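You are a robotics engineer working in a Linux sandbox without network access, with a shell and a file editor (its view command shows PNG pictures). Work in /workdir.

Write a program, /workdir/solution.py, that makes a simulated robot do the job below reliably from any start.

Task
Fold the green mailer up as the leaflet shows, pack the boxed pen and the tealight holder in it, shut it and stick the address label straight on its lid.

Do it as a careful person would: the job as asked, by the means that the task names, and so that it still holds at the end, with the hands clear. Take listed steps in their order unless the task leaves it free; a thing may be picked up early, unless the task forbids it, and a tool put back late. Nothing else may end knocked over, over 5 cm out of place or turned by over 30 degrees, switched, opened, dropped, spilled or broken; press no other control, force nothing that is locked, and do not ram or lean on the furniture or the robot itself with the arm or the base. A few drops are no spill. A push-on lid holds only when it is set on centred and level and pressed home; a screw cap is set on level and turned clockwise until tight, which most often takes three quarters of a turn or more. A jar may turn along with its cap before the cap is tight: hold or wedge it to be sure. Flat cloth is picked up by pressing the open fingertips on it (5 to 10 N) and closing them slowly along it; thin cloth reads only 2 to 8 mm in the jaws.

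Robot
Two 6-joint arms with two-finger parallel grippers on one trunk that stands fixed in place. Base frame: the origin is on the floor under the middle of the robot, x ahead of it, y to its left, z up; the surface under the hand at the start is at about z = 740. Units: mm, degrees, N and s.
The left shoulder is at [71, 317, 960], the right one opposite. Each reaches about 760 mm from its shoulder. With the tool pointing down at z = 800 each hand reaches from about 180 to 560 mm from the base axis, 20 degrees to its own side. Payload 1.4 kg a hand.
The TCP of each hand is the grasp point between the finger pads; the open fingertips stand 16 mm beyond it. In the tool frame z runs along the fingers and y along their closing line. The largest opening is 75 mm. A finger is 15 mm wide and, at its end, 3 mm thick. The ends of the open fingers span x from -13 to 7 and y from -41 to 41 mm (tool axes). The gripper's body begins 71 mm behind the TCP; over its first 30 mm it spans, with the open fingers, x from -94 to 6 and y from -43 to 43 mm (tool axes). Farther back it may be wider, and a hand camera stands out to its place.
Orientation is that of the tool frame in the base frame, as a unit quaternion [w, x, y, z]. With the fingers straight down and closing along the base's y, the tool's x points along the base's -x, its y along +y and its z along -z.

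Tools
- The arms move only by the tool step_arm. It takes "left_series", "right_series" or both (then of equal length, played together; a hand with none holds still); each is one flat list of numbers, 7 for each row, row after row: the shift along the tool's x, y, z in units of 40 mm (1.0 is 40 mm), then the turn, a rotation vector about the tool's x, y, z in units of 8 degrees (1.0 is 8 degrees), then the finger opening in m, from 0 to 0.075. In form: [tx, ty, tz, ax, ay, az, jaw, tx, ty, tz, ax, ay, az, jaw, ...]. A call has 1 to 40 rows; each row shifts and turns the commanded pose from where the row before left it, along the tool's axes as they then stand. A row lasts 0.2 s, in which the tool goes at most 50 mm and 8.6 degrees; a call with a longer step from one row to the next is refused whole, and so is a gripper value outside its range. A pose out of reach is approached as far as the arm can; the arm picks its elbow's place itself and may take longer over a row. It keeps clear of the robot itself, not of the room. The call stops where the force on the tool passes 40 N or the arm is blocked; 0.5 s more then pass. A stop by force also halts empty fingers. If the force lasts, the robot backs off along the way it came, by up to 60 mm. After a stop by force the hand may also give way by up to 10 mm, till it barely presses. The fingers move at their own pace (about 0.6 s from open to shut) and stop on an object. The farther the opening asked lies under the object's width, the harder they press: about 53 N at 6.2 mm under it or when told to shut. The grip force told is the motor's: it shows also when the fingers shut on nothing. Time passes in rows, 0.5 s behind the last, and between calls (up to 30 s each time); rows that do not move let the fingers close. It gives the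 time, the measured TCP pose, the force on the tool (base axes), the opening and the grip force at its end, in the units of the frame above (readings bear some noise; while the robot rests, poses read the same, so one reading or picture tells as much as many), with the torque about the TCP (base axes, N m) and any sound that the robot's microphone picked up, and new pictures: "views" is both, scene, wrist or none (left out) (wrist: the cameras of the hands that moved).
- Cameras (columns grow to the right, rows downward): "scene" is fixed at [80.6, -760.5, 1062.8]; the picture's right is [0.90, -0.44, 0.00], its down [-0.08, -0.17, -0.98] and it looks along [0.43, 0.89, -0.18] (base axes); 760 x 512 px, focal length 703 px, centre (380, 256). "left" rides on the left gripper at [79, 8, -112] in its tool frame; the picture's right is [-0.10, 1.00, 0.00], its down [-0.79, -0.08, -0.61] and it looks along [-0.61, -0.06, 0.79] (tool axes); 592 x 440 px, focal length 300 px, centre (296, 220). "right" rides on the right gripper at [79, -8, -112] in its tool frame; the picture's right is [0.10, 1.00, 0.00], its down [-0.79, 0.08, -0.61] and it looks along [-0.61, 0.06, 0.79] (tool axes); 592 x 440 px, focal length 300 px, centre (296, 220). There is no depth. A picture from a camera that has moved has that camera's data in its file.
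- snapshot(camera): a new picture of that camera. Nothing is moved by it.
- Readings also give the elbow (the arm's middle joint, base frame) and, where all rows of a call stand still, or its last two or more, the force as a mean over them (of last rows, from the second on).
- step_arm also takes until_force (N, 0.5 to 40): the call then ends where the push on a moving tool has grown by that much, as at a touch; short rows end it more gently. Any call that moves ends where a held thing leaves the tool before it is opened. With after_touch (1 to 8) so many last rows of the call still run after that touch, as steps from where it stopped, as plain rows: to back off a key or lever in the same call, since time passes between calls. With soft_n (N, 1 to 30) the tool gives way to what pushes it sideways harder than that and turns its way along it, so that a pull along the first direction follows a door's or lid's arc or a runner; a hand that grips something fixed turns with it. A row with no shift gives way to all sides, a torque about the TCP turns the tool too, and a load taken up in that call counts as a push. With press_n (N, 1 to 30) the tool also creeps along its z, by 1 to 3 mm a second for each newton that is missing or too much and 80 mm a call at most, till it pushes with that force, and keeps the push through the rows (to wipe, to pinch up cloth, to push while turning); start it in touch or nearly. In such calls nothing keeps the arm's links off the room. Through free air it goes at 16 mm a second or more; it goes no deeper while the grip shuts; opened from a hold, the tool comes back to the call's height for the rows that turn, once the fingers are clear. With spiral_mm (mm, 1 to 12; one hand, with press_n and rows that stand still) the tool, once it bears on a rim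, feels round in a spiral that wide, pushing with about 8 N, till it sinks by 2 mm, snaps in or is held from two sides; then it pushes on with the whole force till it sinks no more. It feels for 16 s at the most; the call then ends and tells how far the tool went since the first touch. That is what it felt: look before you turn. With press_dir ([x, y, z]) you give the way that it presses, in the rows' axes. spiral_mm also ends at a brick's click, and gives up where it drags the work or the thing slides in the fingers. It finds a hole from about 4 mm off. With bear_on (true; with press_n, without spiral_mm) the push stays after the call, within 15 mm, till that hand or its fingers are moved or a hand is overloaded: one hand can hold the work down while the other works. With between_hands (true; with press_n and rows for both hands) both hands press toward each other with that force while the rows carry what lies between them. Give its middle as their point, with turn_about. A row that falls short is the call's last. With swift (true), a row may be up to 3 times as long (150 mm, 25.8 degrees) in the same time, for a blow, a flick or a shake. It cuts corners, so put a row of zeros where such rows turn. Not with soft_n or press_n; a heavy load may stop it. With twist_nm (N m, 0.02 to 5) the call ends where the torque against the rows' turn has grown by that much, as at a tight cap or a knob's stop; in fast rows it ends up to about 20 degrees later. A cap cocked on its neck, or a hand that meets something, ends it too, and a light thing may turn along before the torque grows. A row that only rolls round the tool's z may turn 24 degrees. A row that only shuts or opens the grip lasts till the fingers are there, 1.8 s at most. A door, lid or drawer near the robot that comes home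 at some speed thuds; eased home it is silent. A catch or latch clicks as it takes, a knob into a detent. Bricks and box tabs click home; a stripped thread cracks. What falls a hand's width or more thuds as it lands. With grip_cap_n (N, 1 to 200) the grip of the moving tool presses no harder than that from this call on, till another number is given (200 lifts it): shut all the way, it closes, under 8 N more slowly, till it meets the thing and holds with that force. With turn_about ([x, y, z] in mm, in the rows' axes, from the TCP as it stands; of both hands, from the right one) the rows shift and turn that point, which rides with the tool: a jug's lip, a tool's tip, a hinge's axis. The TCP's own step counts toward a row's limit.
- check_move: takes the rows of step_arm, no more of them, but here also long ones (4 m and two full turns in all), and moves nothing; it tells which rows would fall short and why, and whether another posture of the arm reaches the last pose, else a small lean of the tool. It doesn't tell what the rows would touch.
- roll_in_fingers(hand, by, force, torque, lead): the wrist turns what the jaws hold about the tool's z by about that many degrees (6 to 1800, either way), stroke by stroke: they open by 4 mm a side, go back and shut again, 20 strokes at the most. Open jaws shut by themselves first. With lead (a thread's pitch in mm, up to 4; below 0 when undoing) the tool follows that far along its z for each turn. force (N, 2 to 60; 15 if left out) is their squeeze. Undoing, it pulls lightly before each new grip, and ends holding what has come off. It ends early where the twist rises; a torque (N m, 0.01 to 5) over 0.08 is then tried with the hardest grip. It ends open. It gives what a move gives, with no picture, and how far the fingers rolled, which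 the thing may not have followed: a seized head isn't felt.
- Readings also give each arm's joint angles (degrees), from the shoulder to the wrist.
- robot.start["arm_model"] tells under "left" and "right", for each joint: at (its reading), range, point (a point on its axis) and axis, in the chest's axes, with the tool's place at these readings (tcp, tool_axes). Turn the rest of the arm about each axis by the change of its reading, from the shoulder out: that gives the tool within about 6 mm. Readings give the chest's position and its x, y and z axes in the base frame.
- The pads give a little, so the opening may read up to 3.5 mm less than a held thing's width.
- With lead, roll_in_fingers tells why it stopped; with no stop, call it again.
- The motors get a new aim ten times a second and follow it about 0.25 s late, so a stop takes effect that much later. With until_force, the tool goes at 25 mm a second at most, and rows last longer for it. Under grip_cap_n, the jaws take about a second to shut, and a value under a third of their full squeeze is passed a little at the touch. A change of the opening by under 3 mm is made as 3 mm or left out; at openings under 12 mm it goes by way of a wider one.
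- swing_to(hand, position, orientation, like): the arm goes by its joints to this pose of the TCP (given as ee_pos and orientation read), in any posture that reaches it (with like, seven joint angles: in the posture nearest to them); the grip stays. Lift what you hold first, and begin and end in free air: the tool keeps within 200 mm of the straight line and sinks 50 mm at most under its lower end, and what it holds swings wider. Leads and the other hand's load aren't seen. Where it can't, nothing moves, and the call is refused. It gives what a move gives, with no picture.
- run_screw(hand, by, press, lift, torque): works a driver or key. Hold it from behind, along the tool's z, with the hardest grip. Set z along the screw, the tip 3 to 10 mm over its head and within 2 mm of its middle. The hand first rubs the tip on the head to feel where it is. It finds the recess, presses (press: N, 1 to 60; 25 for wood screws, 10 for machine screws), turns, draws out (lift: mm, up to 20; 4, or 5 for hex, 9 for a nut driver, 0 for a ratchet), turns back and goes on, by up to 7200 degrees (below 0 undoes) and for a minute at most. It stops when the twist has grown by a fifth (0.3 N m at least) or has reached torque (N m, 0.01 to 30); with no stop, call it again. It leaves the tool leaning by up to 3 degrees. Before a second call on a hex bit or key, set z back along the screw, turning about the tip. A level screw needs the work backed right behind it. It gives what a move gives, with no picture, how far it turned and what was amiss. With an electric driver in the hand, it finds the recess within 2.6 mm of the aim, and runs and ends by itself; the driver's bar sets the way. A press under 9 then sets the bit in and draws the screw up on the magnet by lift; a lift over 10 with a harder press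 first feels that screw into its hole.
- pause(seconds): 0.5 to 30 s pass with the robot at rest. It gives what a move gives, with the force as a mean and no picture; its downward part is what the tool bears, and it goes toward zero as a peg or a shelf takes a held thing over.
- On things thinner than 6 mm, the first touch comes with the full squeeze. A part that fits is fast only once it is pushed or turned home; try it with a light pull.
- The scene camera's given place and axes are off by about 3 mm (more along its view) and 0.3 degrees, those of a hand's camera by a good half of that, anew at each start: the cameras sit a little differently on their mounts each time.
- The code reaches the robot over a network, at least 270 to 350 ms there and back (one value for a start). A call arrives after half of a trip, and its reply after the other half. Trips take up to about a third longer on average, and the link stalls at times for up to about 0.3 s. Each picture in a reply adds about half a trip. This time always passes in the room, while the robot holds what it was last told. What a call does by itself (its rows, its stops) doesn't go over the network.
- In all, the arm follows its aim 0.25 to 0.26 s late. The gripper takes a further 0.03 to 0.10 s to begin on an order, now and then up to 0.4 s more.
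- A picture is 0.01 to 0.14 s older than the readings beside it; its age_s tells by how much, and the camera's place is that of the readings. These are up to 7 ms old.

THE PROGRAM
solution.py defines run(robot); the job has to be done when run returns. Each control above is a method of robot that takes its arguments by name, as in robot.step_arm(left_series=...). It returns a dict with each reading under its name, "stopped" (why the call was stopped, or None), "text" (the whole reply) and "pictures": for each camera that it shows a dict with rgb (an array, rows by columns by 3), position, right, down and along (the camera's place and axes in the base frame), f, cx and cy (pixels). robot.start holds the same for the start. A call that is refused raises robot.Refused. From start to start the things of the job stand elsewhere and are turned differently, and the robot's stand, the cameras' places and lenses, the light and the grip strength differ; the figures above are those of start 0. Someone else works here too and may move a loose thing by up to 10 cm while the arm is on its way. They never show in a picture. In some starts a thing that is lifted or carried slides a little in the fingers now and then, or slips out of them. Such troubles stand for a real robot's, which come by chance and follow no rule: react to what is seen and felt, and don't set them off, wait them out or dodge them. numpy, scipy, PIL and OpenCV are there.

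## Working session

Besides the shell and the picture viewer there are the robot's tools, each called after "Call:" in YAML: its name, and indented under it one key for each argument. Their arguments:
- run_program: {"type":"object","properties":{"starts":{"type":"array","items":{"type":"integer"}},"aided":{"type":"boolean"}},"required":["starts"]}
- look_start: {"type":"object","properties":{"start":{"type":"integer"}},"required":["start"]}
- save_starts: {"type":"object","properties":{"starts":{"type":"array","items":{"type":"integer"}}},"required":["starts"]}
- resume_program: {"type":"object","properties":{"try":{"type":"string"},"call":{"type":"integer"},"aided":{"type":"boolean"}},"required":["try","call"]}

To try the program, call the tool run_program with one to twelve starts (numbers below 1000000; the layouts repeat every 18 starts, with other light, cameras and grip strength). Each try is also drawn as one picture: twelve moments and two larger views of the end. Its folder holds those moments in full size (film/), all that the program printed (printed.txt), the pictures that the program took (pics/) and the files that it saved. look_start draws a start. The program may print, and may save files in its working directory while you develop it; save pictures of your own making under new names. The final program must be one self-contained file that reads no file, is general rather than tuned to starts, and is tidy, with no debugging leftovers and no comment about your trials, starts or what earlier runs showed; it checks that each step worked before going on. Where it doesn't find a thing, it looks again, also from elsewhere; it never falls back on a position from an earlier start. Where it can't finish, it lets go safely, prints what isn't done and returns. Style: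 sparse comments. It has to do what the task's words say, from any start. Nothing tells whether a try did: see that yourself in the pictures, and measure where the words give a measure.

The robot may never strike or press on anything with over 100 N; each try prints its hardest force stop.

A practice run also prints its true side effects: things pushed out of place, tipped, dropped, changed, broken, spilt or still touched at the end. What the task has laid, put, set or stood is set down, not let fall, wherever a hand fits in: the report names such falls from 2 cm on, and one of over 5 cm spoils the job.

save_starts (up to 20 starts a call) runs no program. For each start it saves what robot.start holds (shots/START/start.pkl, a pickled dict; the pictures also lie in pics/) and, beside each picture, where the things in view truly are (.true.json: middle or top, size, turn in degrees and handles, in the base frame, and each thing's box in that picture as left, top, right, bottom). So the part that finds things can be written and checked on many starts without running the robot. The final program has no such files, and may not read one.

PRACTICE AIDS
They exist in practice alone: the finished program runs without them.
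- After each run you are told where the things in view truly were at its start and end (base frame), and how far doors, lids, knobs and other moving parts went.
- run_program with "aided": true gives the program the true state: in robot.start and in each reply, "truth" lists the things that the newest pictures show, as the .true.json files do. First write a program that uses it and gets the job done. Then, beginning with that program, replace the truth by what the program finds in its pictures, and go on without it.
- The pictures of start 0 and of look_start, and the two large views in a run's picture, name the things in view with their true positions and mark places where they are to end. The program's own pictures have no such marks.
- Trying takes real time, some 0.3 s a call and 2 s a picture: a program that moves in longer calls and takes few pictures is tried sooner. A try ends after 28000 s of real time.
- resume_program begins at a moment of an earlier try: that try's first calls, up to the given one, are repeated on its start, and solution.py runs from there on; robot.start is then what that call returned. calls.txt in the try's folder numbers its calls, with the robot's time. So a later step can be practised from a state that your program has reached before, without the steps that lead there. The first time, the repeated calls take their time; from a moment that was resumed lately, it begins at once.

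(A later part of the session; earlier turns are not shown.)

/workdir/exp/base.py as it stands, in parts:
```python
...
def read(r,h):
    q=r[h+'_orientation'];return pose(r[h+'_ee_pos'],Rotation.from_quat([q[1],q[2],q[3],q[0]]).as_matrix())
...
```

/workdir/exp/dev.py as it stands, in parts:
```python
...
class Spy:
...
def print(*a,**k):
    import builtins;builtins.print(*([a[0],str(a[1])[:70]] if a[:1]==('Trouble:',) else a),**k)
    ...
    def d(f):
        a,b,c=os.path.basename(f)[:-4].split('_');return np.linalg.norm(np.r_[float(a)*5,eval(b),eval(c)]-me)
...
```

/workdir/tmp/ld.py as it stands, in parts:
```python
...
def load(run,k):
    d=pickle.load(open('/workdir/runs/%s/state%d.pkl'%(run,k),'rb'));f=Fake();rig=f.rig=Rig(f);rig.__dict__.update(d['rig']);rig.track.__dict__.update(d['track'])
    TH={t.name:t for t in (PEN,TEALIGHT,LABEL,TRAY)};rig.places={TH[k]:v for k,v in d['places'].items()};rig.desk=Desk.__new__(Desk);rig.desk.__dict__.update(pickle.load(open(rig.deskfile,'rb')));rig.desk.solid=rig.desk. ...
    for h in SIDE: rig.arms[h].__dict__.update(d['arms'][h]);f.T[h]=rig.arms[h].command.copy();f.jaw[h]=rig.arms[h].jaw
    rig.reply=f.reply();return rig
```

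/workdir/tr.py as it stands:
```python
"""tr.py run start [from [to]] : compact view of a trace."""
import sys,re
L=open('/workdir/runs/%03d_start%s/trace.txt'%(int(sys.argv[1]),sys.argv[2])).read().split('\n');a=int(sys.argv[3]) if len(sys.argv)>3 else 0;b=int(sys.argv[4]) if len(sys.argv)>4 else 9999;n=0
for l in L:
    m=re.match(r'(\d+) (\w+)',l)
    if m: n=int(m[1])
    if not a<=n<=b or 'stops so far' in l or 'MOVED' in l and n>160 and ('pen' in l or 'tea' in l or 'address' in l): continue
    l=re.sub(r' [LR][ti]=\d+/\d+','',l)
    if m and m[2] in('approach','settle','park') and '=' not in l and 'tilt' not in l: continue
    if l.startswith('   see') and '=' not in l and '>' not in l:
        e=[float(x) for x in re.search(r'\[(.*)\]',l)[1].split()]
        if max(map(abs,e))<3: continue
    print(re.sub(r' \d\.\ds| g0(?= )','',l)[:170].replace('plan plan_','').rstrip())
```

```bash
cd /workdir && cat exp/dev.py; sed -n 1,58p src/10_kin.py; grep -n "^23[3-9]\|! 23" runs/102_start113/trace.txt | cut -c1-300
```

```text
import pickle,os,time,traceback,glob
np.set_printoptions(precision=1,suppress=True,linewidth=220)
CHEAT=False;STOP=None;REVIEW=False
SHORT={'front wall':'front','back wall':'back','right outer wall':'right outer','left outer wall':'left outer','right wall top':'right top','left wall top':'left top','right inner wall':'right inner','left inner wall':'left inner','tuck flap':'tuck','left lid wing':'left wing','right lid wing':'right wing'}
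ABBR=lambda n:n if '_' not in n else ''.join(w[0] for w in n.split('_')).capitalize()
def log(*a): print(*a,file=open('trace.txt','a'))
def ints(v): return ','.join('%d'%round(x) for x in v)
def where():
    st=[f for f in traceback.extract_stack() if f.name not in('<module>','call','where','move','play','travel','steps','stages','run','<lambda>','see_logged','grip','snap','after','play_logged','plan_logged') and 'solution' in f.filename]
    return '%s:%d'%(st[-1].name,st[-1].lineno) if st else ''
class Spy:
    def __init__(s,robot): s._r=robot;s.stage=0;s.start=robot.start;s.n=0;s.ang={};s.things={};s.shown={};s.first={};s.note(robot.start)
    def note(s,r):
        s.last=r
        for t in r.get('truth',[]):
            if 'mailer' not in t['name'] and 'centre' in t and (s.stage<5 or t['name'] in('order board','label feeder')):
                o=s.first.setdefault(t['name'],t['centre'])
                if np.linalg.norm(np.subtract(o,t['centre']))>4 and not any(w in where() for w in ('pack','label','shove')): log('  MOVED',s.n,t['name'],ints(np.subtract(t['centre'],o)));s.first[t['name']]=t['centre']
                if any(w in where() for w in ('pack','label')): s.first[t['name']]=t['centre']
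            s.things[t['name']]=t
            if t['name'].startswith('green mailer ') and 'now' in t: s.ang[SHORT.get(t['name'][13:],t['name'][13:]).replace(' ','_')]=t['now']
    def changed(s):
        new={k:v for k,v in s.ang.items() if abs(v-s.shown.get(k,0))>=1.5};s.shown.update(new);return ' '.join('%s=%d'%(ABBR(k),v) for k,v in new.items())
    def __getattr__(s,name):
        f=getattr(s._r,name)
        if name=='Refused': return f
        def call(**k):
            try: r=f(**k)
            except s._r.Refused as e: s.n+=1;log('  ! REFUSED',s.n,where(),str(e)[:200]);raise
            s.n+=1;s.note(r)
            extra=[l for l in r['text'].split('\n') if not any(w in l for w in ('_ee_pos','_orientation','_wrist_','_finger_gap','_grasp_force','_joint angles','_elbow','mean force','chest','joints allow','picture','stopped','stops so far')) and not l.startswith('t:') and l.strip() and l!='taken']
            if r.get('stopped'): log('  !',s.n,r['stopped'][:60 if 'held' in r['stopped'] else 130],*([] if 'held thing' in r['stopped'] else ['FL',r['left_wrist_force'],'FR',r['right_wrist_force']]),*extra)
            elif extra: log('  !',s.n,*extra)
            return r
        return call
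def true_place(rig):
    m=rig.robot.things['green mailer'];return vec(*m['centre'][:2],m['yaw'])+getattr(rig,'gauge',0)
def rel(rig,name):
    t=rig.robot.things[name];m=rig.robot.things['green mailer']
    return '%s(%s y%d t%d)'%(name.split()[0 if name[0]=='t' else -1][:3],ints(apply(inv(lying(true_place(rig)-rig.gauge)),t['centre'])),wrap(t['yaw']-m['yaw']),t.get('tilt',0))
_play=Rig.play
def play_logged(rig,steps,*a,**k):
    try: _play(rig,steps,*a,**k)
    finally:
        s=rig.robot;Mi=inv(rig.track.M);o=[];w=where()
        if rig.desk:
            for h in steps: o+=[h[0].upper(),'e',ints(apply(Mi@rig.tool(h),TIP)-apply(Mi@rig.aim(h),TIP)),'F',ints(Mi[:3,:3]@rig.reply[h+'_wrist_force']),'g%.0f'%rig.gap(h)]
            m=s.things.get('green mailer')
            if m:
                o+=['dM',ints(true_place(rig)-rig.track.place),*(['tilt',m['tilt']] if m['tilt'] else []),s.changed()]
                if 'pack' in w: o+=[rel(rig,'boxed pen'),rel(rig,'tealight holder')]
                if 'label' in w: o+=[rel(rig,'address label')]
            log(s.n,w,*o)
Rig.play=play_logged
def thin(reply):
    r={k:v for k,v in reply.items() if k!='truth'};r['pictures']={c:{**p,'rgb':cv2.imencode('.png',p['rgb'])[1]} for c,p in (r.get('pictures') or {}).items()};return r
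_see=see
def see_logged(rig,*a,**k):
    s=rig.robot;before=copy.deepcopy(rig.track.__dict__);t0=time.process_time();tips=lambda:{h:apply(inv(rig.track.M)@rig.tool(h),TIP) for h in SIDE};tb=tips()
    try: return _see(rig,*a,**k)
    finally:
        true=true_place(rig) if 'green mailer' in s.things else None
        if rig.desk: pickle.dump(dict(places={k.name:v for k,v in rig.places.items()},track=before,reply=thin(rig.reply),a=[[{n:w for n,w in v.__dict__.items() if n!='hues'} for v in x] if isinstance(x,list) else x for x in a],k=k,true=true,ang=dict(s.ang),n=s.n,where=where(),tilt=s.things.get('green mailer',{}).get('tilt')),open('sees.pkl','ab'))
        if true is not None and rig.desk:
            off={n:(rig.track.angle(n),v) for n,v in s.ang.items() if abs(rig.track.angle(n)-v)>=4};e=rig.track.place-true
            log('   see',where(),'%.1fs'%(time.process_time()-t0),'err',e,*['%s=%.0f/%d'%(ABBR(n),*v) for n,v in off.items()],*['%s>%s'%(h[0].upper(),ints(v-tb[h])) for h,v in tips().items() if np.linalg.norm(v-tb[h])>4 and np.linalg.norm(v)<330])
            if CHEAT:
                if np.linalg.norm(e*vec(1,1,2))>6: rig.track.x[PLACE]=true;log('   CHEAT place')
                for n,v in off.items(): rig.track.expect(n,v[1],2)
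see=see_logged
_bp=best_place
def plan_logged(rig,side,*a,**k):
    r=_bp(rig,side,*a,**k);log('   plan',where(),side,'%.1f'%r[0],ints(r[1]),'way',r[2]);return r
best_place=plan_logged
_ih=in_hand
def in_hand(rig,g):
    r=_ih(rig,g);log('   grasp',g,r,rig.slant);return r
_wd=withdraw
def withdraw(rig):
    import sys;e=sys.exc_info()[1];log('TROUBLE @%d'%rig.robot.n,str(e)[:60],*['%s:%d'%(x.name,x.lineno) for x in traceback.extract_tb(e.__traceback__) if x.name not in('stages','attempt','play_logged','see_logged')][:4]);_wd(rig)
def print(*a,**k):
    import builtins;builtins.print(*([a[0],str(a[1])[:70]] if a[:1]==('Trouble:',) else a),**k)
def key(r): return '/workdir/tmp/state/%s_%s_%s.pkl'%(r['t'],r['left_ee_pos'],r['right_ee_pos'])
def nearest(r):
    F=glob.glob('/workdir/tmp/state/*.pkl');me=np.r_[r['t']*5,r['left_ee_pos'],r['right_ee_pos']]
    def d(f):
        a,b,c=os.path.basename(f)[:-4].split('_');return np.linalg.norm(np.r_[float(a)*5,eval(b),eval(c)]-me)
    f=min(F,key=d);log('resume',os.path.basename(f)[:8],'off %.1f'%d(f));return f
THINGS={t.name:t for t in (PEN,TEALIGHT,LABEL,TRAY)}
def stages(robot,steps):
    spy=Spy(robot);rig=Rig(spy);done=[];marks=[]
    if robot.start['t']>0:
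        d=pickle.load(open(nearest(robot.start),'rb'));done=d['done'];rig.__dict__.update(d['rig']);spy.n=d['n'];spy.ang={**d['ang'],**spy.ang};spy.things={**d['things'],**spy.things};spy.shown=dict(spy.ang)
        rig.track.__dict__.update(d['track']);rig.places={THINGS[k]:v for k,v in d['places'].items()};rig.desk=Desk.__new__(Desk);rig.desk.__dict__.update(pickle.load(open(rig.deskfile,'rb')));rig.desk.solid=rig.desk.field<-5
        for h in SIDE: rig.arms[h].__dict__.update(d['arms'][h])
    def save(name):
        done.append(name)
        if not hasattr(rig,'deskfile'):
            rig.deskfile='/workdir/tmp/desks/%s.pkl'%ints(rig.track.place*10);pickle.dump({k:v for k,v in rig.desk.__dict__.items() if k!='solid'},open(rig.deskfile,'wb'));log('desk',rig.deskfile,'edge',rig.desk.edge,'place',rig.track.place)
        state=dict(done=done,rig={k:v for k,v in rig.__dict__.items() if k not in('robot','reply','track','arms','desk','places')},places={k.name:v for k,v in rig.places.items()},track=rig.track.__dict__,arms={h:a.__dict__ for h,a in rig.arms.items()},n=spy.n,ang=spy.ang,things=spy.things)
        pickle.dump(state,open(key(rig.reply),'wb'));pickle.dump(state,open('state%d.pkl'%len(done),'wb'))
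        log('== %s done: call %d t %.0f'%(name,spy.n,rig.reply['t']));marks.append(str(spy.n))
    try:
        for name,f in steps:
            if name in done: continue
            spy.stage=len(done);attempt(rig,f)
            if not done and 'green mailer' in spy.things: rig.gauge=rig.track.place-true_place(rig);rig.gauge[2]=0;log('gauge',rig.gauge)
            if REVIEW and 0<len(done)<8:
                rig.park(*SIDE);rig.track.x[PLACE]+=vec(18,-14,6);log('REVIEW');review(rig);log('REVIEWED',rig.track.place-true_place(rig))
            save(name)
            if name==STOP: break
    except Exception as e:
        msg='ERROR in %s @%d %r '%(name,spy.n,e)+' '.join(['%s:%d'%(x.name,x.lineno) for x in traceback.extract_tb(e.__traceback__) if x.name not in('stages','attempt','play_logged','see_logged')][:5]);log(msg);print(msg)
    print('calls',*marks)
if 'attempt' not in globals():
    def attempt(rig,f): f(rig)
def run(robot): stages(robot,STEPS)
# ---------------------------------------------------------------- arm geometry

DOWN = np.diag([-1.0, 1.0, -1.0])
SIDE = {'left': 1, 'right': -1}
SHOULDER_Z = 960.0
UPPER, FORE, FORE_BEND = 264.0, np.hypot(245.0, 60.0), atan2d(60.0, 245.0)
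WRIST_TO_TCP = vec(44.0, 0.0, 166.3)
LIMITS = np.array([[-140, 140], [-88, 118], [14, 175], [-88, 88], [-88, 88], [-118, 118]], float)


def arm_base(side):
    return vec(60.0, 300.0 * SIDE[side], SHOULDER_Z)


def chain(side, q):
    """Tool pose, and a point and the axis of each joint."""
    R0 = rz(q[0])
    p0 = arm_base(side)
    p1 = p0 + R0 @ vec(20, 0, 0)
    p2 = p1 + R0 @ ry(q[1]) @ vec(0, 0, UPPER)
    p3 = p2 + R0 @ ry(q[1] + q[2] - 90) @ vec(245, 0, 60)
    R3 = R0 @ ry(q[1] + q[2] + q[3] - 180)
    p4 = p3 + R3 @ vec(0, 0, -74)
    R4 = R3 @ rx(q[4])
    R = R4 @ rz(q[5]) @ DOWN
    axes = np.array([UP, R0[:, 1], R0[:, 1], R0[:, 1], R3[:, 0], R4[:, 2]])
    return pose(p4 + R @ WRIST_TO_TCP, R), np.array([p0, p1, p2, p3, p4, p4]), axes


def solve_arm(side, T):
    """Joint angles for tool poses, and the least margin (degrees or half millimetres) to any limit."""
    x, y, z = np.moveaxis(T[..., :3, 3] - T[..., :3, :3] @ WRIST_TO_TCP - arm_base(side), -1, 0)
    yaw, M = atan2d(y, x), np.moveaxis(T[..., :3, :3] @ DOWN, (-2, -1), (0, 1))
    ahead, beside = cosd(yaw) * M[0] + sind(yaw) * M[1], cosd(yaw) * M[1] - sind(yaw) * M[0]
    pitch, spin = atan2d(ahead[2], M[2, 2]), atan2d(beside[0], beside[1])
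    roll = -np.degrees(np.arcsin(np.clip(beside[2], -1, 1)))
    r, h = np.hypot(x, y) - 20 + 74 * sind(pitch), z + 74 * cosd(pitch)
    d = np.hypot(r, h)
    bend = np.degrees(np.arccos(np.clip((d * d - UPPER ** 2 - FORE ** 2) / (2 * UPPER * FORE), -1, 1)))
    shoulder = atan2d(r, h) - atan2d(FORE * sind(bend), UPPER + FORE * cosd(bend))
    elbow = bend + FORE_BEND
    q = np.stack([yaw, shoulder, elbow, pitch + 180 - shoulder - elbow, roll, spin], -1)
    slack = np.minimum(q - LIMITS[:, 0], LIMITS[:, 1] - q)
    slack[..., 2] = np.minimum(LIMITS[2, 1] - elbow, (UPPER + FORE - d) / 2 - 3)
    return q, slack.min(-1)


# Errors of the readings: joint offsets, give under gravity, tool offset, base offset.
ERROR_SPREAD = vec(2, 2, 2, 3, 2, 2, .001, .1, .15, .5, .6, .1, 4, 4, 4, .5, .5, .5, 9, 9, 6, .7, .7, .7)


def true_pose(side, q, error):
    T, points, axes = chain(side, q)
    masses = ((1, (points[1] + points[2]) / 2, 1.3), (2, (points[2] + points[3]) / 2, 1.0),
              (3, (points[3] + points[4]) / 2, 0.45), (4, points[4], 0.4), (5, apply(T, (-40, 0, -90)), 0.7))
    torque = np.zeros(6)
    for last, centre, mass in masses:
        lever = centre - points[:last + 1]
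304:233 latch:1823 R e -9,-5,-8 F 1,-1,24 g9 dM -2,2,2 
305:234 latch:1823 R e -4,-8,-14 F -2,2,31 g9 dM -3,2,3 tilt 1 
306:235 latch:1823 R e -7,-1,-2 F -1,0,8 g9 dM -4,3,3 tilt 1 Rt=92 Ri=87
307:236 latch:1824 R e -37,43,132 F -1,0,-1 g16 dM 49,66,7 Rt=90
309:237 latch:1819 R e -30,47,189 F 0,0,-1 g16 dM 2,-3,0 tilt 2 
310:238 latch:1820 R e -30,46,191 F -1,2,0 g0 dM 2,-3,0 tilt 2 
311:239 latch:1823 R e -14,16,37 F -2,2,0 g0 dM 2,-3,0 
```

```bash
cd /workdir && cat > tmp/tx.py <<'EOF'
import pickle,sys
f=open('/workdir/runs/%s/sees.pkl'%sys.argv[1],'rb');want=[int(a) for a in sys.argv[2:]]
while True:
    try: d=pickle.load(f)
    except EOFError: break
    if d['n'] in want: print('---',d['n'],d['where']);print(d['reply']['text'])
EOF
python3 tmp/tx.py 102_start113 178 224 236 242 2>&1 | cut -c1-260
```

```text
--- 178 roll_side:1801
t: 587.5
left_ee_pos: [361.4, 232.3, 791.2]
left_orientation: [0.246, -0.065, 0.967, 0.03]
left_wrist_force: [-4.2, 3.5, 14.6]
left_wrist_torque: [-0.26, -0.18, -0.15]
left_finger_gap: 8.7
left_grasp_force: 54.2
left_joint angles: [16.6, 12.6, 0.0, 141.0, 0.5, 102.7, 21.3]
left_elbow: [134.0, 277.8, 1217.9]
right_ee_pos: [459.8, -101.1, 763.0]
right_orientation: [0.164, -0.016, 0.935, 0.315]
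right_wrist_force: [-0.6, -1.6, 0.8]
right_wrist_torque: [0.04, 0.01, 0.01]
right_finger_gap: 7.8
right_grasp_force: 0.1
right_joint angles: [13.9, 42.8, 0.0, 109.3, -1.9, 59.7, 20.2]
right_elbow: [252.8, -252.2, 1154.2]
left joints allow a turn about the tool's z of: [150.0, -100.0]
chest position: [-0.2, -0.0, 959.9]
chest axes: [[1.0, 0.0, 0.0003], [0.0, 1.0, 0.0001], [-0.0003, -0.0001, 1.0]]
--- 224 latch:1829
t: 719.3
left_ee_pos: [296.7, 339.6, 949.6]
left_orientation: [0.064, 0.166, 0.984, -0.028]
left_wrist_force: [0.6, 0.2, -0.3]
left_mean force: [0.08, -0.17, 0.07]
left_wrist_torque: [-0.01, 0.01, -0.02]
left_finger_gap: 29.7
left_grasp_force: 0.1
left_joint angles: [-8.4, -3.8, 0.0, 114.2, 63.4, 84.7, -27.3]
left_elbow: [63.2, 300.0, 1223.0]
right_ee_pos: [439.5, 56.0, 770.1]
right_orientation: [0.354, -0.095, 0.93, 0.029]
right_wrist_force: [0.8, -0.5, 1.4]
right_mean force: [0.73, 0.8, 0.63]
right_wrist_torque: [-0.02, 0.01, -0.05]
right_finger_gap: 16.2
right_grasp_force: 0.0
right_joint angles: [48.5, 47.6, 0.0, 93.8, 3.5, 114.1, 29.1]
right_elbow: [202.1, -138.9, 1137.9]
right joints allow a turn about the tool's z of: [90.0, -150.0]
chest position: [0.0, 0.1, 959.9]
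chest axes: [[1.0, 0.0, 0.0], [0.0, 1.0, 0.0], [0.0, 0.0, 1.0]]
stops so far: 2, the hardest at 40 N
--- 236 latch:1829
t: 744.9
left_ee_pos: [296.6, 339.5, 949.6]
left_orientation: [0.064, 0.167, 0.984, -0.028]
left_wrist_force: [0.5, 0.6, -0.8]
left_mean force: [0.03, 0.12, -0.13]
left_wrist_torque: [0.0, 0.02, 0.01]
left_finger_gap: 29.7
left_grasp_force: 0.1
left_joint angles: [-8.4, -3.8, 0.0, 114.3, 63.4, 84.7, -27.3]
left_elbow: [63.2, 300.0, 1223.0]
right_ee_pos: [474.3, 105.1, 897.9]
right_orientation: [0.474, -0.072, 0.866, 0.143]
right_wrist_force: [-0.6, 0.5, -1.0]
right_mean force: [0.58, 0.98, -1.45]
right_wrist_torque: [-0.09, 0.01, 0.01]
right_finger_gap: 16.2
right_grasp_force: 0.0
right_joint angles: [49.1, 36.7, 0.0, 93.2, -6.1, 113.5, 27.0]
right_elbow: [176.1, -166.1, 1171.9]
right joints allow a turn about the tool's z of: [90.0, -140.0]
chest position: [0.0, 0.1, 959.9]
chest axes: [[1.0, 0.0, 0.0], [0.0, 1.0, 0.0], [0.0, 0.0, 1.0]]
stops so far: 3, the hardest at 40 N
--- 242 latch:1829
t: 761.4
left_ee_pos: [296.6, 339.5, 949.6]
left_orientation: [0.064, 0.167, 0.984, -0.028]
left_wrist_force: [0.0, 0.0, -0.7]
left_mean force: [0.09, 0.0, -0.03]
left_wrist_torque: [0.05, 0.03, -0.02]
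left_finger_gap: 29.7
left_grasp_force: 0.1
left_joint angles: [-8.4, -3.8, 0.0, 114.3, 63.4, 84.7, -27.3]
left_elbow: [63.2, 300.0, 1223.0]
right_ee_pos: [530.3, 174.3, 938.0]
right_orientation: [0.483, -0.126, 0.851, 0.16]
right_wrist_force: [0.9, 1.8, -1.5]
right_mean force: [0.89, 1.03, -0.85]
right_wrist_torque: [-0.04, 0.01, 0.06]
right_finger_gap: 15.9
right_grasp_force: 0.1
right_joint angles: [48.6, 53.8, 0.0, 55.0, 11.8, 109.1, 20.9]
right_elbow: [213.8, -124.9, 1116.0]
right joints allow a turn about the tool's z of: [90.0, -140.0]
chest position: [0.0, 0.1, 959.9]
chest axes: [[1.0, 0.0, 0.0], [0.0, 1.0, 0.0], [0.0, 0.0, 1.0]]
stops so far: 3, the hardest at 40 N
```

```bash
cd /workdir && cat > tmp/big.py <<'EOF'
import glob,re,sys
for f in sorted(glob.glob('/workdir/runs/09[6-9]_*/trace.txt')+glob.glob('/workdir/runs/1[0-9][0-9]_*/trace.txt')):
    L=open(f).read().split('\n');n=0
    for i,l in enumerate(L):
        for m in re.finditer(r'([LR]) e (-?\d+),(-?\d+),(-?\d+) F (-?\d+),(-?\d+),(-?\d+)',l):
            e=[int(x) for x in m.groups()[1:4]]
            if sum(x*x for x in e)>45**2 and n<2: n+=1;print(f.split('/')[-2],l[:110])
EOF
python3 tmp/big.py
```

```text
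102_start113 236 latch:1824 R e -37,43,132 F -1,0,-1 g16 dM 49,66,7 Rt=90
102_start113 237 latch:1819 R e -30,47,189 F 0,0,-1 g16 dM 2,-3,0 tilt 2 
```

```bash
cd /workdir && for s in 118 112 121; do echo "=== $s"; grep -n "TROUBLE\|MOVED\|^  !" runs/102_start$s/trace.txt | grep -v "held thing\|click" | cut -c1-200; done
```

```text
=== 118
54:  ! 56 left hand out of reach, approached as far as the arm can: row 1 (row 1: the arm can't take that pose from this posture; short by 0.0 mm and 4.0 degrees)
56:TROUBLE @56 a move fell short raise_back:1654 let_go:1055 move:1046 play:1026
=== 112
235:TROUBLE @187 the tealight holder is not in the box <lambda>:2379 pack:2025
=== 121
62:  MOVED 62 boxed pen -9,21,0
63:  MOVED 62 tealight holder -1,40,0
64:  MOVED 62 order board -3,30,0
```

```bash
cd /workdir && python3 tr.py 102 118 44 66 | cut -c1-170; echo; python3 tr.py 102 112 171 200 | cut -c1-200; echo;  python3 tr.py 102 121 40 66 | cut -c1-170
```

```text
45 take_ear:1618 L e -2,-3,0 F 0,0,0 g30 dM 0,-1,0
46 take_ear:1619 L e -2,-2,0 F -2,-2,1 g30 dM 0,-1,0 Lbe=38
47 take_ear:1620 L e -2,-2,1 F 0,-1,2 g2 dM -1,-1,0 Lbe=40
48 take_ear:1623 R e -1,0,-2 F 1,0,-2 dM -1,-1,0
   plan turn_wall:1637 left 9.9 387,-60,-58 way 0
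50 turn_wall:1639 L e -1,-21,-5 F -2,-3,7 g2 dM 18,-12,7 tilt 1 Lbe=27 back=54
51 turn_wall:1639 L e -2,-21,-5 F -1,-3,4 g2 dM -14,-14,-3 tilt 1 Lbe=2 back=86
52 turn_wall:1639 L e 6,-11,-3 F -3,-1,14 g2 dM -13,-29,-6 Lbe=-34 back=142 Lw=-1
53 raise_back:1651 L e -2,-1,-4 F -1,-2,2 g2 dM 18,-4,8 tilt 4 Lbe=-21 Lo=2 back=71 Lw=4 Lfe=1 lid=3
   see raise_back:1652 err [-3.1  5.9 -0.3] L>-4,6,-3
   plan plan:1481 left 244.7 446,-154,-75 way 0
   plan plan:1482 left 15.7 406,-27,-100 way 0
   plan plan:1481 right 24.5 434,87,-48 way 0
   plan plan:1482 right 17.4 373,-27,-80 way 0
54 carry:1470 L e -2,0,-2 F 0,1,0 g2 dM 43,142,7 tilt 3 Lbe=-27 Lw=1 lid=1
   see carry:1472 err [-4.7  5.  -0.8] L>3,3,-1
55 carry:1470 L e -4,-5,1 F -3,-7,7 g2 dM -5,-7,-3 tilt 3 Lo=0 back=67
   see carry:1472 err [-6.7  3.4 -0.4] L>5,6,-1
  ! 56 left hand out of reach, approached as far as the arm can: row 1 (row 1: the arm can't take that pose from this posture; short by 0.0 mm and 4.0 degrees)
56 let_go:1055 L e 0,0,0 F -1,1,0 g15 dM 7,-2,-1 Lbe=-14 back=70
TROUBLE @56 a move fell short raise_back:1654 let_go:1055 move:1046 play:1026
57 let_go:1055 L e 6,7,-4 F 1,-5,2 g40 dM 7,-3,-1 Lbe=-9 back=68
59 review:1383 L e -1,-2,-1 F -9,-2,-3 dM 7,-3,-1
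60 review:1383 L e 2,1,-1 F 2,0,0 dM 7,-3,-1
61 review:1383 L e -1,1,-1 F 0,0,0 dM 7,-3,-1
63 review:1383 R e -3,0,0 F 0,1,0 dM 7,-3,-1
64 review:1383 R e 0,0,1 F 0,1,1 dM 7,-3,-1
65 review:1383 R e 0,0,-1 F -4,5,2 dM 7,-3,-1
   see review:1387 14.8s err [-5.4  5.1 -0.2]
   see review:1387 err [-5.1  5.5 -0.2]
== raise the back wall done: call 67 t 236
   plan plan:1481 left 107.9 467,-166,-82 way 0
   plan plan:1482 left 13.5 393,-20,-100 way 0
   plan plan:1481 right 12.4 433,60,-52 way 0
   plan plan:1482 right 17.2 373,-26,-80 way 0

171 pack:2022 L e 1,-1,0 F 1,0,-1 dM -3,-3,-1  pen(-2,34,12 y-3 t0) tea(-369,-117,19 y50 t0)
== pack the pen done: call 171 t 549
172 take:1963 L e 0,0,1 F 1,0,0 g75 dM -3,-1,-1
173 take:1972 L e 0,-2,2 F 1,0,3 g75 dM -3,-1,-1
177 take:1975 L e 0,2,1 F -1,0,3 g75 dM -3,-1,-1
178 take:1976 L e 0,0,0 F 0,-1,0 g55 dM -3,-1,-1
179 take:1980 L e 1,-1,3 F -1,-4,-3 g55 dM -3,-1,-1
181 set_down:2001 L e -2,-1,0 F 0,0,1 g55 dM -2,0,-1
185 set_down:2005 L e -2,-3,-2 F 3,3,1 g55 dM -2,0,-1
186 set_down:2009 L e -2,-4,-1 F 0,-1,0 g68 dM -2,0,-1
187 set_down:2011 L e 0,-1,-1 F 0,0,-2 g68 dM -2,0,-1
TROUBLE @187 the tealight holder is not in the box <lambda>:2379 pack:2025
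188 let_go:1055 L e 0,-2,1 F -1,1,-2 g75 dM -2,0,-1
190 review:1383 L e -1,-2,1 F 2,2,1 dM -2,0,-1
191 review:1383 L e -1,0,1 F 0,-2,-2 dM -2,0,-1
192 review:1383 L e -1,1,1 F 4,5,1 dM -2,0,-1
194 review:1383 R e -1,0,-2 F 1,-1,-1 dM -2,0,-1
195 review:1383 R e -1,0,-3 F 2,0,0 dM -2,0,-1
196 review:1383 R e -1,1,-1 F 0,-3,0 dM -2,0,-1
199 take:1963 L e -1,-1,-4 F -1,-1,0 g75 dM -3,-2,-1
   see pack:2023 err [3.  0.7 0.9]
== pack the tealight holder done: call 199 t 638
   plan plan:1481 left 2.3 413,45,-87 way 0
   plan plan:1481 right 5.1 393,33,-82 way 1

40 take_ear:1611 L e 9,0,-8 F -3,-1,0 g50 dM -1,0,-1
41 take_ear:1612 L e 1,1,-1 F 4,1,-1 g50 dM -1,0,-1
43 take_ear:1610 L e 1,1,3 F -2,2,-3 g51 dM -1,0,-1 Lbe=1
44 take_ear:1611 L e 11,-1,-10 F -9,-1,0 g50 dM -1,0,-1 Lbe=3
45 take_ear:1612 L e 1,0,0 F 5,1,-1 g50 dM -1,0,-1
47 take_ear:1610 L e 1,2,2 F -1,2,-2 g51 dM -1,0,-1
48 take_ear:1611 L e -7,1,-9 F -4,0,0 g51 dM -1,0,-1 Lbe=39
49 take_ear:1612 L e 0,-1,-1 F -3,-1,1 g50 dM -1,0,-1 Lbe=15
51 take_ear:1616 L e 1,-1,0 F -3,0,3 g30 dM -1,0,-1
53 take_ear:1618 L e 0,0,1 F -2,-1,0 g30 dM -1,0,-1
54 take_ear:1619 L e -1,0,-1 F -5,-2,3 g31 dM -1,0,-1 Lbe=39
55 take_ear:1620 L e 0,1,0 F 1,-1,1 g2 dM -1,0,-1
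56 take_ear:1623 R e -2,1,1 F 0,0,-2 dM -1,0,-1
   plan turn_wall:1637 left 6.8 420,-213,-58 way 0
58 turn_wall:1639 L e -2,-16,-3 F -1,1,6 g2 dM 31,-37,0 Lbe=26 back=55
59 turn_wall:1639 L e 1,-14,0 F -2,-3,5 g2 dM 24,-31,4 tilt 2 Lo=2 Lbe=-9 back=87
60 turn_wall:1639 L e 6,-11,-4 F -5,-2,16 g2 dM -5,-35,-10 Lo=0 Lbe=-34 back=142
61 raise_back:1651 L e 0,0,2 F -1,-1,-1 g2 dM 16,-7,8 tilt 6 Lo=2 Lbe=-22 Lfe=1 Lw=4 back=70 lid=3
   see raise_back:1652 err [5.3 6.6 1.2] Lw=0/4 L>0,3,-4 R>-38,-21,0
   plan plan:1481 left 336.4 507,-147,-68 way 0
   plan plan:1482 left 54.1 380,-153,-110 way 0
   plan plan:1481 right 62.0 414,13,-35 way 0
   plan plan:1482 right 30.1 367,-134,-88 way 0
  MOVED 62 boxed pen -9,21,0
  MOVED 62 tealight holder -1,40,0
  MOVED 62 order board -3,30,0
62 carry:1470 L e 2,-3,3 F 0,-1,4 g2 dM -15,222,21 tilt 4 Lo=1 Lbe=-30 Lw=1 back=68 lid=1
   see carry:1472 err [3.2 2.  0.2] L>-4,8,-2
63 carry:1470 L e 1,-5,4 F -4,-1,8 g2 dM -20,1,-7 tilt 3
   see carry:1472 err [3.3 0.  0.2]
64 let_go:1055 L e 1,-2,-1 F 1,1,-5 g30 dM 0,4,-1 Lbe=-8
   see raise_back:1655 err [ 0.8 -2.7 -0.1] L>-2,-5,1
== raise the back wall done: call 64 t 235
   plan plan:1481 left 120.8 486,-160,-78 way 0
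   plan plan:1482 left 41.2 380,-146,-110 way 0
   plan plan:1481 right 9.5 433,-40,-42 way 0
   plan plan:1482 right 24.6 366,-126,-88 way 0
66 take_hold:1456 L e 1,-1,0 F -2,0,-1 g35 dM -1,2,0
```

```bash
cd /workdir && cat src/60_walls.py src/70_pack.py
```

```text
# ---------------------------------------------------------------- the back and the front wall

WALLS = {'back': 1, 'front': -1}


def pinch(u, v, slant, camera):
    """A hand that has a panel of the flat blank between its fingers; it comes from the right, slanting to the base."""
    z = -vec(cosd(slant), np.sign(v) * sind(slant), 0)
    x = camera * vec(-sind(slant), np.sign(v) * cosd(slant), 0)
    return touch((u, v, CARD / 2), np.c_[x, np.cross(z, x), z])


EAR_PINCH = {'back': pinch(128, 105, 27, -1), 'front': pinch(128, -105, 38, 1)}
WALL_PINCH = pinch(86, 100, 41, 1)
# Angle of the wall, angle of the ear that leads it, push downward, share of the way to the next place.
TURNS = {'back': [(0, 40, 3, 0), (30, 35, 4, .2), (60, 28, 5, .5), (80, 10, 6, .7), (92, -3, 7, .8), (105, -25, 9, .9),
                  (125, -38, 13, 1), (140, -42, 15, 1), (150, -44, 17, 1)],
         'front': [(0, 40, 3, 0), (30, 26, 4, .2), (60, 20, 5, .5), (80, 8, 6, .7), (92, -3, 7, .8), (105, -10, 9, .9),
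                   (130, -12, 13, 1)]}
STANDS = 52
BACK_AGAIN = [(125, -34, 5), (105, -22, 2), (92, -16, 1), (75, -16, 0)]
FLATTEN = [(145, 3, -16), (153, 3, -18), (160, 2, -19), (166, 2, -21), (171, 1, -23)]


def by_ear(wall, angle, ear, down=0.0):
    return folded(f'right_{wall}_ear', **{wall: angle, f'right_{wall}_ear': ear}) @ EAR_PINCH[wall], 0, -down * UP


def press_way(wall):
    R = stance(-90, 20, -15) if wall == 'back' else stance(-90, 25, -5)
    return [(touch((55, 86 * WALLS[wall], z), R), 0, -down * UP) for z, down in ((35, 0), (8, 0), (4, 0), (4, 14))]


def pry_way(wall, force=7.0):
    """A pad pushes on the ear's edge and takes it up by friction: hover, way in, way up, way out."""
    def at(u, z, push=FREE, a=0):
        return touch((u, 86 * WALLS[wall], z), stance(-104, 9 - 0.3 * a, -4), 5, -25), 50, push

    def arc(a, radius, push):
        return at(EAR_U + radius * cosd(a), 1 + radius * sind(a), -push * vec(cosd(a), 0, sind(a)), a)

    way_in = [at(158, 6), at(158, 0, (0, 0, -3)), at(158, 0, (0, 0, -4)), at(145, 0, (-1.5, 0, -4)),
              at(147, 0, (2 - force, 0, -3.5)), at(148, 0, (-1 - force, 0, -2.5))]
    return at(165, 30), way_in, [arc(a, 53, force) for a in range(0, 51, 5)], [arc(50, 54, 0), arc(50, 62, 0), at(165, 30)]


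def scoop_way(wall):
    """The lower finger goes under the raised ear and lifts it."""
    R, (u, v, _) = by_ear(wall, 0, 40)[0][:3, :3], apply(EAR_PINCH[wall], TIP)
    ear = f'right_{wall}_ear'
    points = [(170, v, 22), (158, v, 7), (143, v, 6.5)]
    points += [apply(folded(ear, **{ear: a}), (r, v, 0)) for a, r in ((22, 142), (32, 139), (40, 135), (41, u))]
    pushes = [FREE] * 3 + [(0, 0, 1), (-1, 0, 1), (-2, 0, 1), (-2, 0, 0)]
    return [(touch(point, R, 0, -15), 30, push) for point, push in zip(points, pushes)]


def on_front(angle, gap=3.0, push=FREE):
    point = apply(folded('front', front=angle), (30, -HALF_V - 57, CARD / 2 - gap))
    return touch(point, stance(-90, *ramp(angle, [(140, 4, -25), (171, 12, -15)]))), 0, push


def by_wall(angle, down=0.0):
    return folded('back', back=angle) @ WALL_PINCH, 0, -down * UP


def back_hold(hand):
    """Square to a wall that leans far back, the outer finger would meet the desk."""
    angle = hand.rig.track.angle('back')
    stop = touch(apply(by_wall(angle)[0], TIP), by_wall(max(angle, 74))[0][:3, :3]), 0, FREE
    return [backed(stop, 55, 40), backed(stop, 0, 40), stop]


def ear_hold(hand, wall='back'):
    stop = by_ear(wall, hand.rig.track.angle(wall), hand.rig.track.angle(f'{hand.side}_{wall}_ear'))
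    return [backed(stop, 45, 35), backed(stop, 0, 35), stop]


def front_hold(hand):
    wall = folded('front', front=hand.rig.track.angle('front'))
    stop = touch(apply(wall, (45, -HALF_V - 35, CARD / 2)), stance(0, 20)), 0, FREE
    return [raised(stop, 55, 35), raised(stop, 0, 35), stop]


def lifting(wall):
    hover, way_in, way_up, _ = pry_way(wall)
    back = 75 * (wall == 'front')
    scenes = [Scene([hover, way_in[1], way_up[-1]], press_way(wall)[-1:], back=back),
              Scene(scoop_way(wall)[::2], press_way(wall)[-1:], back=back)]
    return [(side, scenes) for side in SIDE]


def turn_scenes(wall):
    scenes = [Scene([by_ear(wall, a, ear)], share=share, sway=1.5, **{'back': 72, wall: a}) for a, ear, _, share in TURNS[wall][1:]]
    scenes += [Scene(share=share, sway=1.5, **{'back': 72, wall: 30}) for share in (0.1, 0.35)]
    if wall == 'back':
        return scenes + [Scene([by_ear(wall, a, ear), backed(by_ear(wall, a, ear), 45 * (a < 80), 30)], back=a) for a, ear, _ in BACK_AGAIN[1::2]]
    return scenes + [Scene([by_ear(wall, 130, -12), backed(by_ear(wall, 130, -12), 70, 35)],
                           [on_front(127, 35), on_front(171, 3, -24 * UP), on_front(145, 3, -16 * UP), raised(on_front(95, 12), 25, 0)], back=70, front=130)]


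def take_ear(hand, wall):
    rig, helper, ear = hand.rig, hand.other, f'{hand.side}_{wall}_ear'
    approach(helper, press_way(wall)[0])
    helper.move(press_way(wall)[1:], 7)
    rig.holder = helper.side
    rig.track.expect(wall, 0, 1)
    for force in (7, 7, 9, 6, 10):
        if rig.track.angle(ear) > 8:
            break
        hover, way_in, way_up, way_out = pry_way(wall, force)
        approach(hand, hover)
        hand.move(way_in, 5)
        hand.move(way_up)
        hand.move(way_out, views='both')
        see(rig, {ear: 12})
    way = scoop_way(wall)
    approach(hand, way[0])
    hand.move(way[1:2], 8)
    rig.settle(hand.side)
    hand.move(way[2:3], 5)
    hand.move(way[3:], 6)
    hand.move([by_ear(wall, 0, 40)] * 3, 6)
    rig.track.expect(ear, 40, 2)
    rig.holder = None
    helper.move(press_way(wall)[2::-1])
    rig.park(helper.side)
    hand.check_hold('ear')


def turn_wall(wall, hand):
    """Takes an ear and turns the wall over by it; the mailer goes along to where there is room for that."""
    standing = hand.rig.track.angle(wall)
    if standing > STANDS:
        hand.rig.park(hand.other.side)
        take_hold(hand, functools.partial(ear_hold, wall=wall))
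    else:
        take_ear(hand, wall)
    start, table = hand.rig.track.place.copy(), [row for row in TURNS[wall][1:] if row[0] > standing or standing <= STANDS]
    goal = best_place(hand.rig, hand.side, turn_scenes(wall))[1]
    for rows in filter(None, (table[:2], table[2:4], table[4:])):
        hand.move([by_ear(wall, *row[:3]) for row in rows], 8, [start + row[3] * (goal - start) for row in rows])
        hand.rig.track.expect(wall, rows[-1][0] - 3, 2.5)
        hand.check_hold('ear')


def raise_back(rig):
    if rig.track.angle('back') > STANDS:
        return
    side, place, _ = plan(rig, lifting('back'), {}, then=turn_scenes('back'))
    slide(rig, place, INNER_CORNERS)
    hand = Hand(rig, side)
    turn_wall('back', hand)
    hand.move([by_ear('back', *row) for row in BACK_AGAIN], 8, views='both')
    see(rig, {'back': 74, f'{side}_back_ear': -17, f'{OTHER[side]}_back_ear': -4, f'{side}_wing': 0}, 15)
    carry(hand, plan(rig, lifting('front'), {'back': 72}, [(ear_hold, hand)], turn_scenes('front'))[1])
    rig.let_go(side, 30, 45, views='both')
    see(rig, {'back': 69, f'{side}_back_ear': -13}, 6)
    if rig.track.angle('back') <= STANDS:
        raise Failed('the back wall did not stay up')


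def raise_front(rig):
    standing = rig.track.angle('front')
    if standing > 80:
        return
    tasks = lifting('front') if standing <= STANDS else [(side, turn_scenes('front')) for side in SIDE]
    side = arrange(rig, tasks, {'back': 66, 'front': standing}, [ear_hold, back_hold], turn_scenes('front'))
    hand, helper = Hand(rig, side), Hand(rig, OTHER[side])
    turn_wall('front', hand)
    rig.track.expect(f'{side}_front_ear', -9, 3)
    see(rig, {f'{helper.side}_front_ear': -3, 'back': 66}, 10, ('scene', helper.side))
    approach(helper, on_front(rig.track.angle('front'), 35))
    a = rig.track.angle('front')
    for ahead in (5, 8, 10):
        helper.move([on_front(a, 8), on_front(a, 3, (0, 3, -4)), on_front(a + 3, 3, (0, ahead, -13))], 8)
        if rig.miss(helper.side) < 19:
            break
        helper.move([on_front(a, 15)])
    rig.let_go(side, 35, 70)
    helper.press([on_front(a, 3, (0, v, z)) for a, v, z in FLATTEN], 31)
    helper.move([on_front(160, 3, (0, 1, -12)), on_front(140, 3, (0, 2, -8)), on_front(120, 3, (0, 2, -3)), on_front(104),
                 raised(on_front(95, 12), 25, 0)], views='both')
    see(rig, {'front': 86, 'left_front_ear': -21, 'right_front_ear': -21, 'back': 66}, 14, (side,))
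    if rig.track.angle('front') <= 80:
        raise Failed('the front wall did not stay up')
# ---------------------------------------------------------------- packing

# Width, jaw opening to take it and to leave it, where it is set down along v, and its outline as balls.
GOODS = {PEN: (40, 68, 50, 14, grid([-58, 0, 58], [0], [-4], [22])), TEALIGHT: (56, 75, 68, -22, grid([0], [0], [-4], [29]))}


def over_box(thing, R, z, jaw=0.0, push=FREE, ahead=0.0):
    return touch((0, GOODS[thing][3] + ahead, z), R), jaw, push


def shove_way():
    return [(touch((0, v, z), stance(0, 20, back)), 0, FREE)
            for v, z, back in ((10, 45, -13), (-22, 42, -8), (-22, 12, -8), (16, 12, -15), (16, 12, -15), (7, 12, -15), (2, 112, -13))]


def pack_scenes():
    return [Scene([over_box(thing, R, z) for z in (8, 107)], **OPEN_BOX)
            for thing, R in ((PEN, stance(0, 20, -13)), (TEALIGHT, stance(-90, 0, -22)))]


def plan_grasp(rig, thing, place, foot):
    """The pose in which the left hand takes a thing, and its stance in the box."""
    if thing is PEN:
        pairs = [(rz(place[2] + turn) @ mirrored('left', pose(R=stance(camera, out, back)))[:3, :3], stance(camera, out, -13),
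                  abs(back) + abs(out - 20) / 2)
                 for turn in (0, 180) for camera in (0, 180) for out in (-10, 5, 20, 32) for back in (-14, -7, 0, 7, 14)]
    else:
        pairs = [(rz(turn) @ stance(-90, 0, back), stance(-90, 0, back), abs(back + 22) / 2)
                 for turn in range(0, 360, 15) for back in (-12, -22, -34)]

    def merit(pair):
        taking, leaving, oddness = pair
        T = np.array([touch((*place[:2], DESK + foot + z), taking) for z in (4, 70)]
                     + [rig.track.M @ mirrored('left', over_box(thing, leaving, z)[0]) for z in (8, 107)])
        balls = joined(arm_parts('left', T, 60)[2:-1])
        room = min(rig.desk.distance(balls).min(), card_distance(rig.track.frames(), balls).min())
        return -want(14, 5, solve_arm('left', T)[1].min()) - want(6, 5, room) - oddness / 30

    taking, leaving, _ = max(pairs, key=merit)
    return touch((*place[:2], DESK + foot + 4 + 16 * abs(taking[2, 1])), taking), leaving


def footing(rig, place):
    """How high a thing at this place stands over the desk."""
    if (np.abs(apply(inv(lying(rig.places[TRAY])), (*place[:2], DESK))[:2]) < (85, 100)).all():
        return TRAY_TOP
    return CARD if in_box(rig, place) else 0.0


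def in_box(rig, place):
    return (np.abs(apply(inv(rig.track.M), (*place[:2], DESK))[:2]) < (90, 56)).all()


def spot(rig, thing, views, reach):
    """Looks for a thing round its last place; tells whether it is seen."""
    place = rig.places[thing]
    for reach in (reach, 15):
        place, found = thing.locate(views, rig.desk.wood, level(footing(rig, place) + thing.height), place, reach)
    if found:
        rig.places[thing] = place
    return found


def seek(rig, thing):
    """Looks all over the left arm's part of the desk."""
    views = []
    for x, y, lean, spin in OVERVIEWS:
        rig.travel('left', natural('left', vec(x, y, 1010), lean, spin), 75, views='both')
        views += rig.views()
        if spot(rig, thing, views, 500):
            return
    raise Failed(f'the {thing.name} was not found')


def take(rig, thing):
    """Picks a thing up with the left hand; gives the stance in which to set it down, or none if it lies in the box."""
    width, wide, _, _, outline = GOODS[thing]
    for _ in range(7):
        planned = rig.places[thing]
        first, R = plan_grasp(rig, thing, planned, footing(rig, planned))

        def over(height):
            x, y, turn = rig.places[thing] - planned * UP
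            return lying((x, y, (turn + 90) % 180 - 90), DESK + height) @ inv(lying(planned * vec(1, 1, 0))) @ first

        rig.travel('left', over(110 if in_box(rig, planned) else 70), wide, views='wrist')
        if not spot(rig, thing, rig.views(), 130):
            seek(rig, thing)
            continue
        if in_box(rig, rig.places[thing]):
            return None
        if np.linalg.norm((rig.places[thing] - planned)[:2]) > 15:
            continue
        before = rig.places[thing]
        rig.move('left', [(over(26), wide, FREE)], views='wrist')
        if spot(rig, thing, rig.views(), 130) and np.linalg.norm((rig.places[thing] - before)[:2]) < 7:
            rig.settle('left')
            rig.move('left', [(over(0), wide, FREE)], 6)
            rig.grip('left', 0, 6, grip_cap_n=22)
            if abs(rig.gap('left') - width) < 6:
                rig.taken_at = over(0)
                rig.arms['left'].load = [moved(inv(over(0)) @ lying(rig.places[thing], first[2, 3]), outline)]
                rig.move('left', [(over(110), 0, FREE)], 20, watch=True)
                return R
            rig.grip('left', wide, grip_cap_n=200)
        rig.let_go('left', wide, up=45)
    raise Failed(f'the {thing.name} could not be picked up')


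def put_back(rig):
    """Returns what the left hand still holds to where it was taken."""
    if rig.arms['left'].load and rig.gap('left') > 20:
        rig.move('left', [(shifted(rig.aim('left'), UP * max(DESK + 125 - rig.aim('left')[2, 3], 0)), 0, FREE)])
        rig.travel('left', shifted(rig.taken_at, UP * 60), pace=0.6)
        rig.move('left', [(rig.taken_at, 0, -2 * UP)], 6)
        rig.grip('left', 75, grip_cap_n=200)
    rig.arms['left'].load = []


def set_down(hand, thing, R):
    rig, (width, _, loose, _, _) = hand.rig, GOODS[thing]
    hand.check_hold(thing.name, width - 6)
    approach(hand, over_box(thing, R, 107), pace=0.6, watch=True)
    hand.move([over_box(thing, R, 34)], watch=True)
    rig.settle('left')
    hand.check_hold(thing.name, width - 6)
    for ahead in (0, -5, 5):
        hand.move([over_box(thing, R, z, 0, -down * UP, ahead) for z, down in ((30, 0), (10, 0), (8, 3))], 5)
        if apply(rig.tool('left'), TIP)[2] < DESK + 13:
            break
    rig.arms['left'].load, rig.arms['left'].push = [], FREE
    rig.grip('left', loose, grip_cap_n=200)
    rig.places[thing] = vec(*apply(rig.track.M, (0, GOODS[thing][3], 0))[:2], rig.track.place[2])
    hand.move([over_box(thing, R, 45 if thing is PEN else 112, loose, FREE, ahead)], views=None if thing is PEN else 'both')


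def pack(rig, thing):
    hand = Hand(rig, 'left')
    rig.park('right')
    R = take(rig, thing)
    if R is not None:
        set_down(hand, thing, R)
    if thing is PEN:
        hand.move(shove_way()[:3])
        hand.move(shove_way()[3:], 8, views='both')
    see(rig, slid=3, cameras=('left',))
    if not spot(rig, thing, [view for view in rig.views() if view.name == 'left'], 70) or not in_box(rig, rig.places[thing]):
        raise Failed(f'the {thing.name} is not in the box')
```

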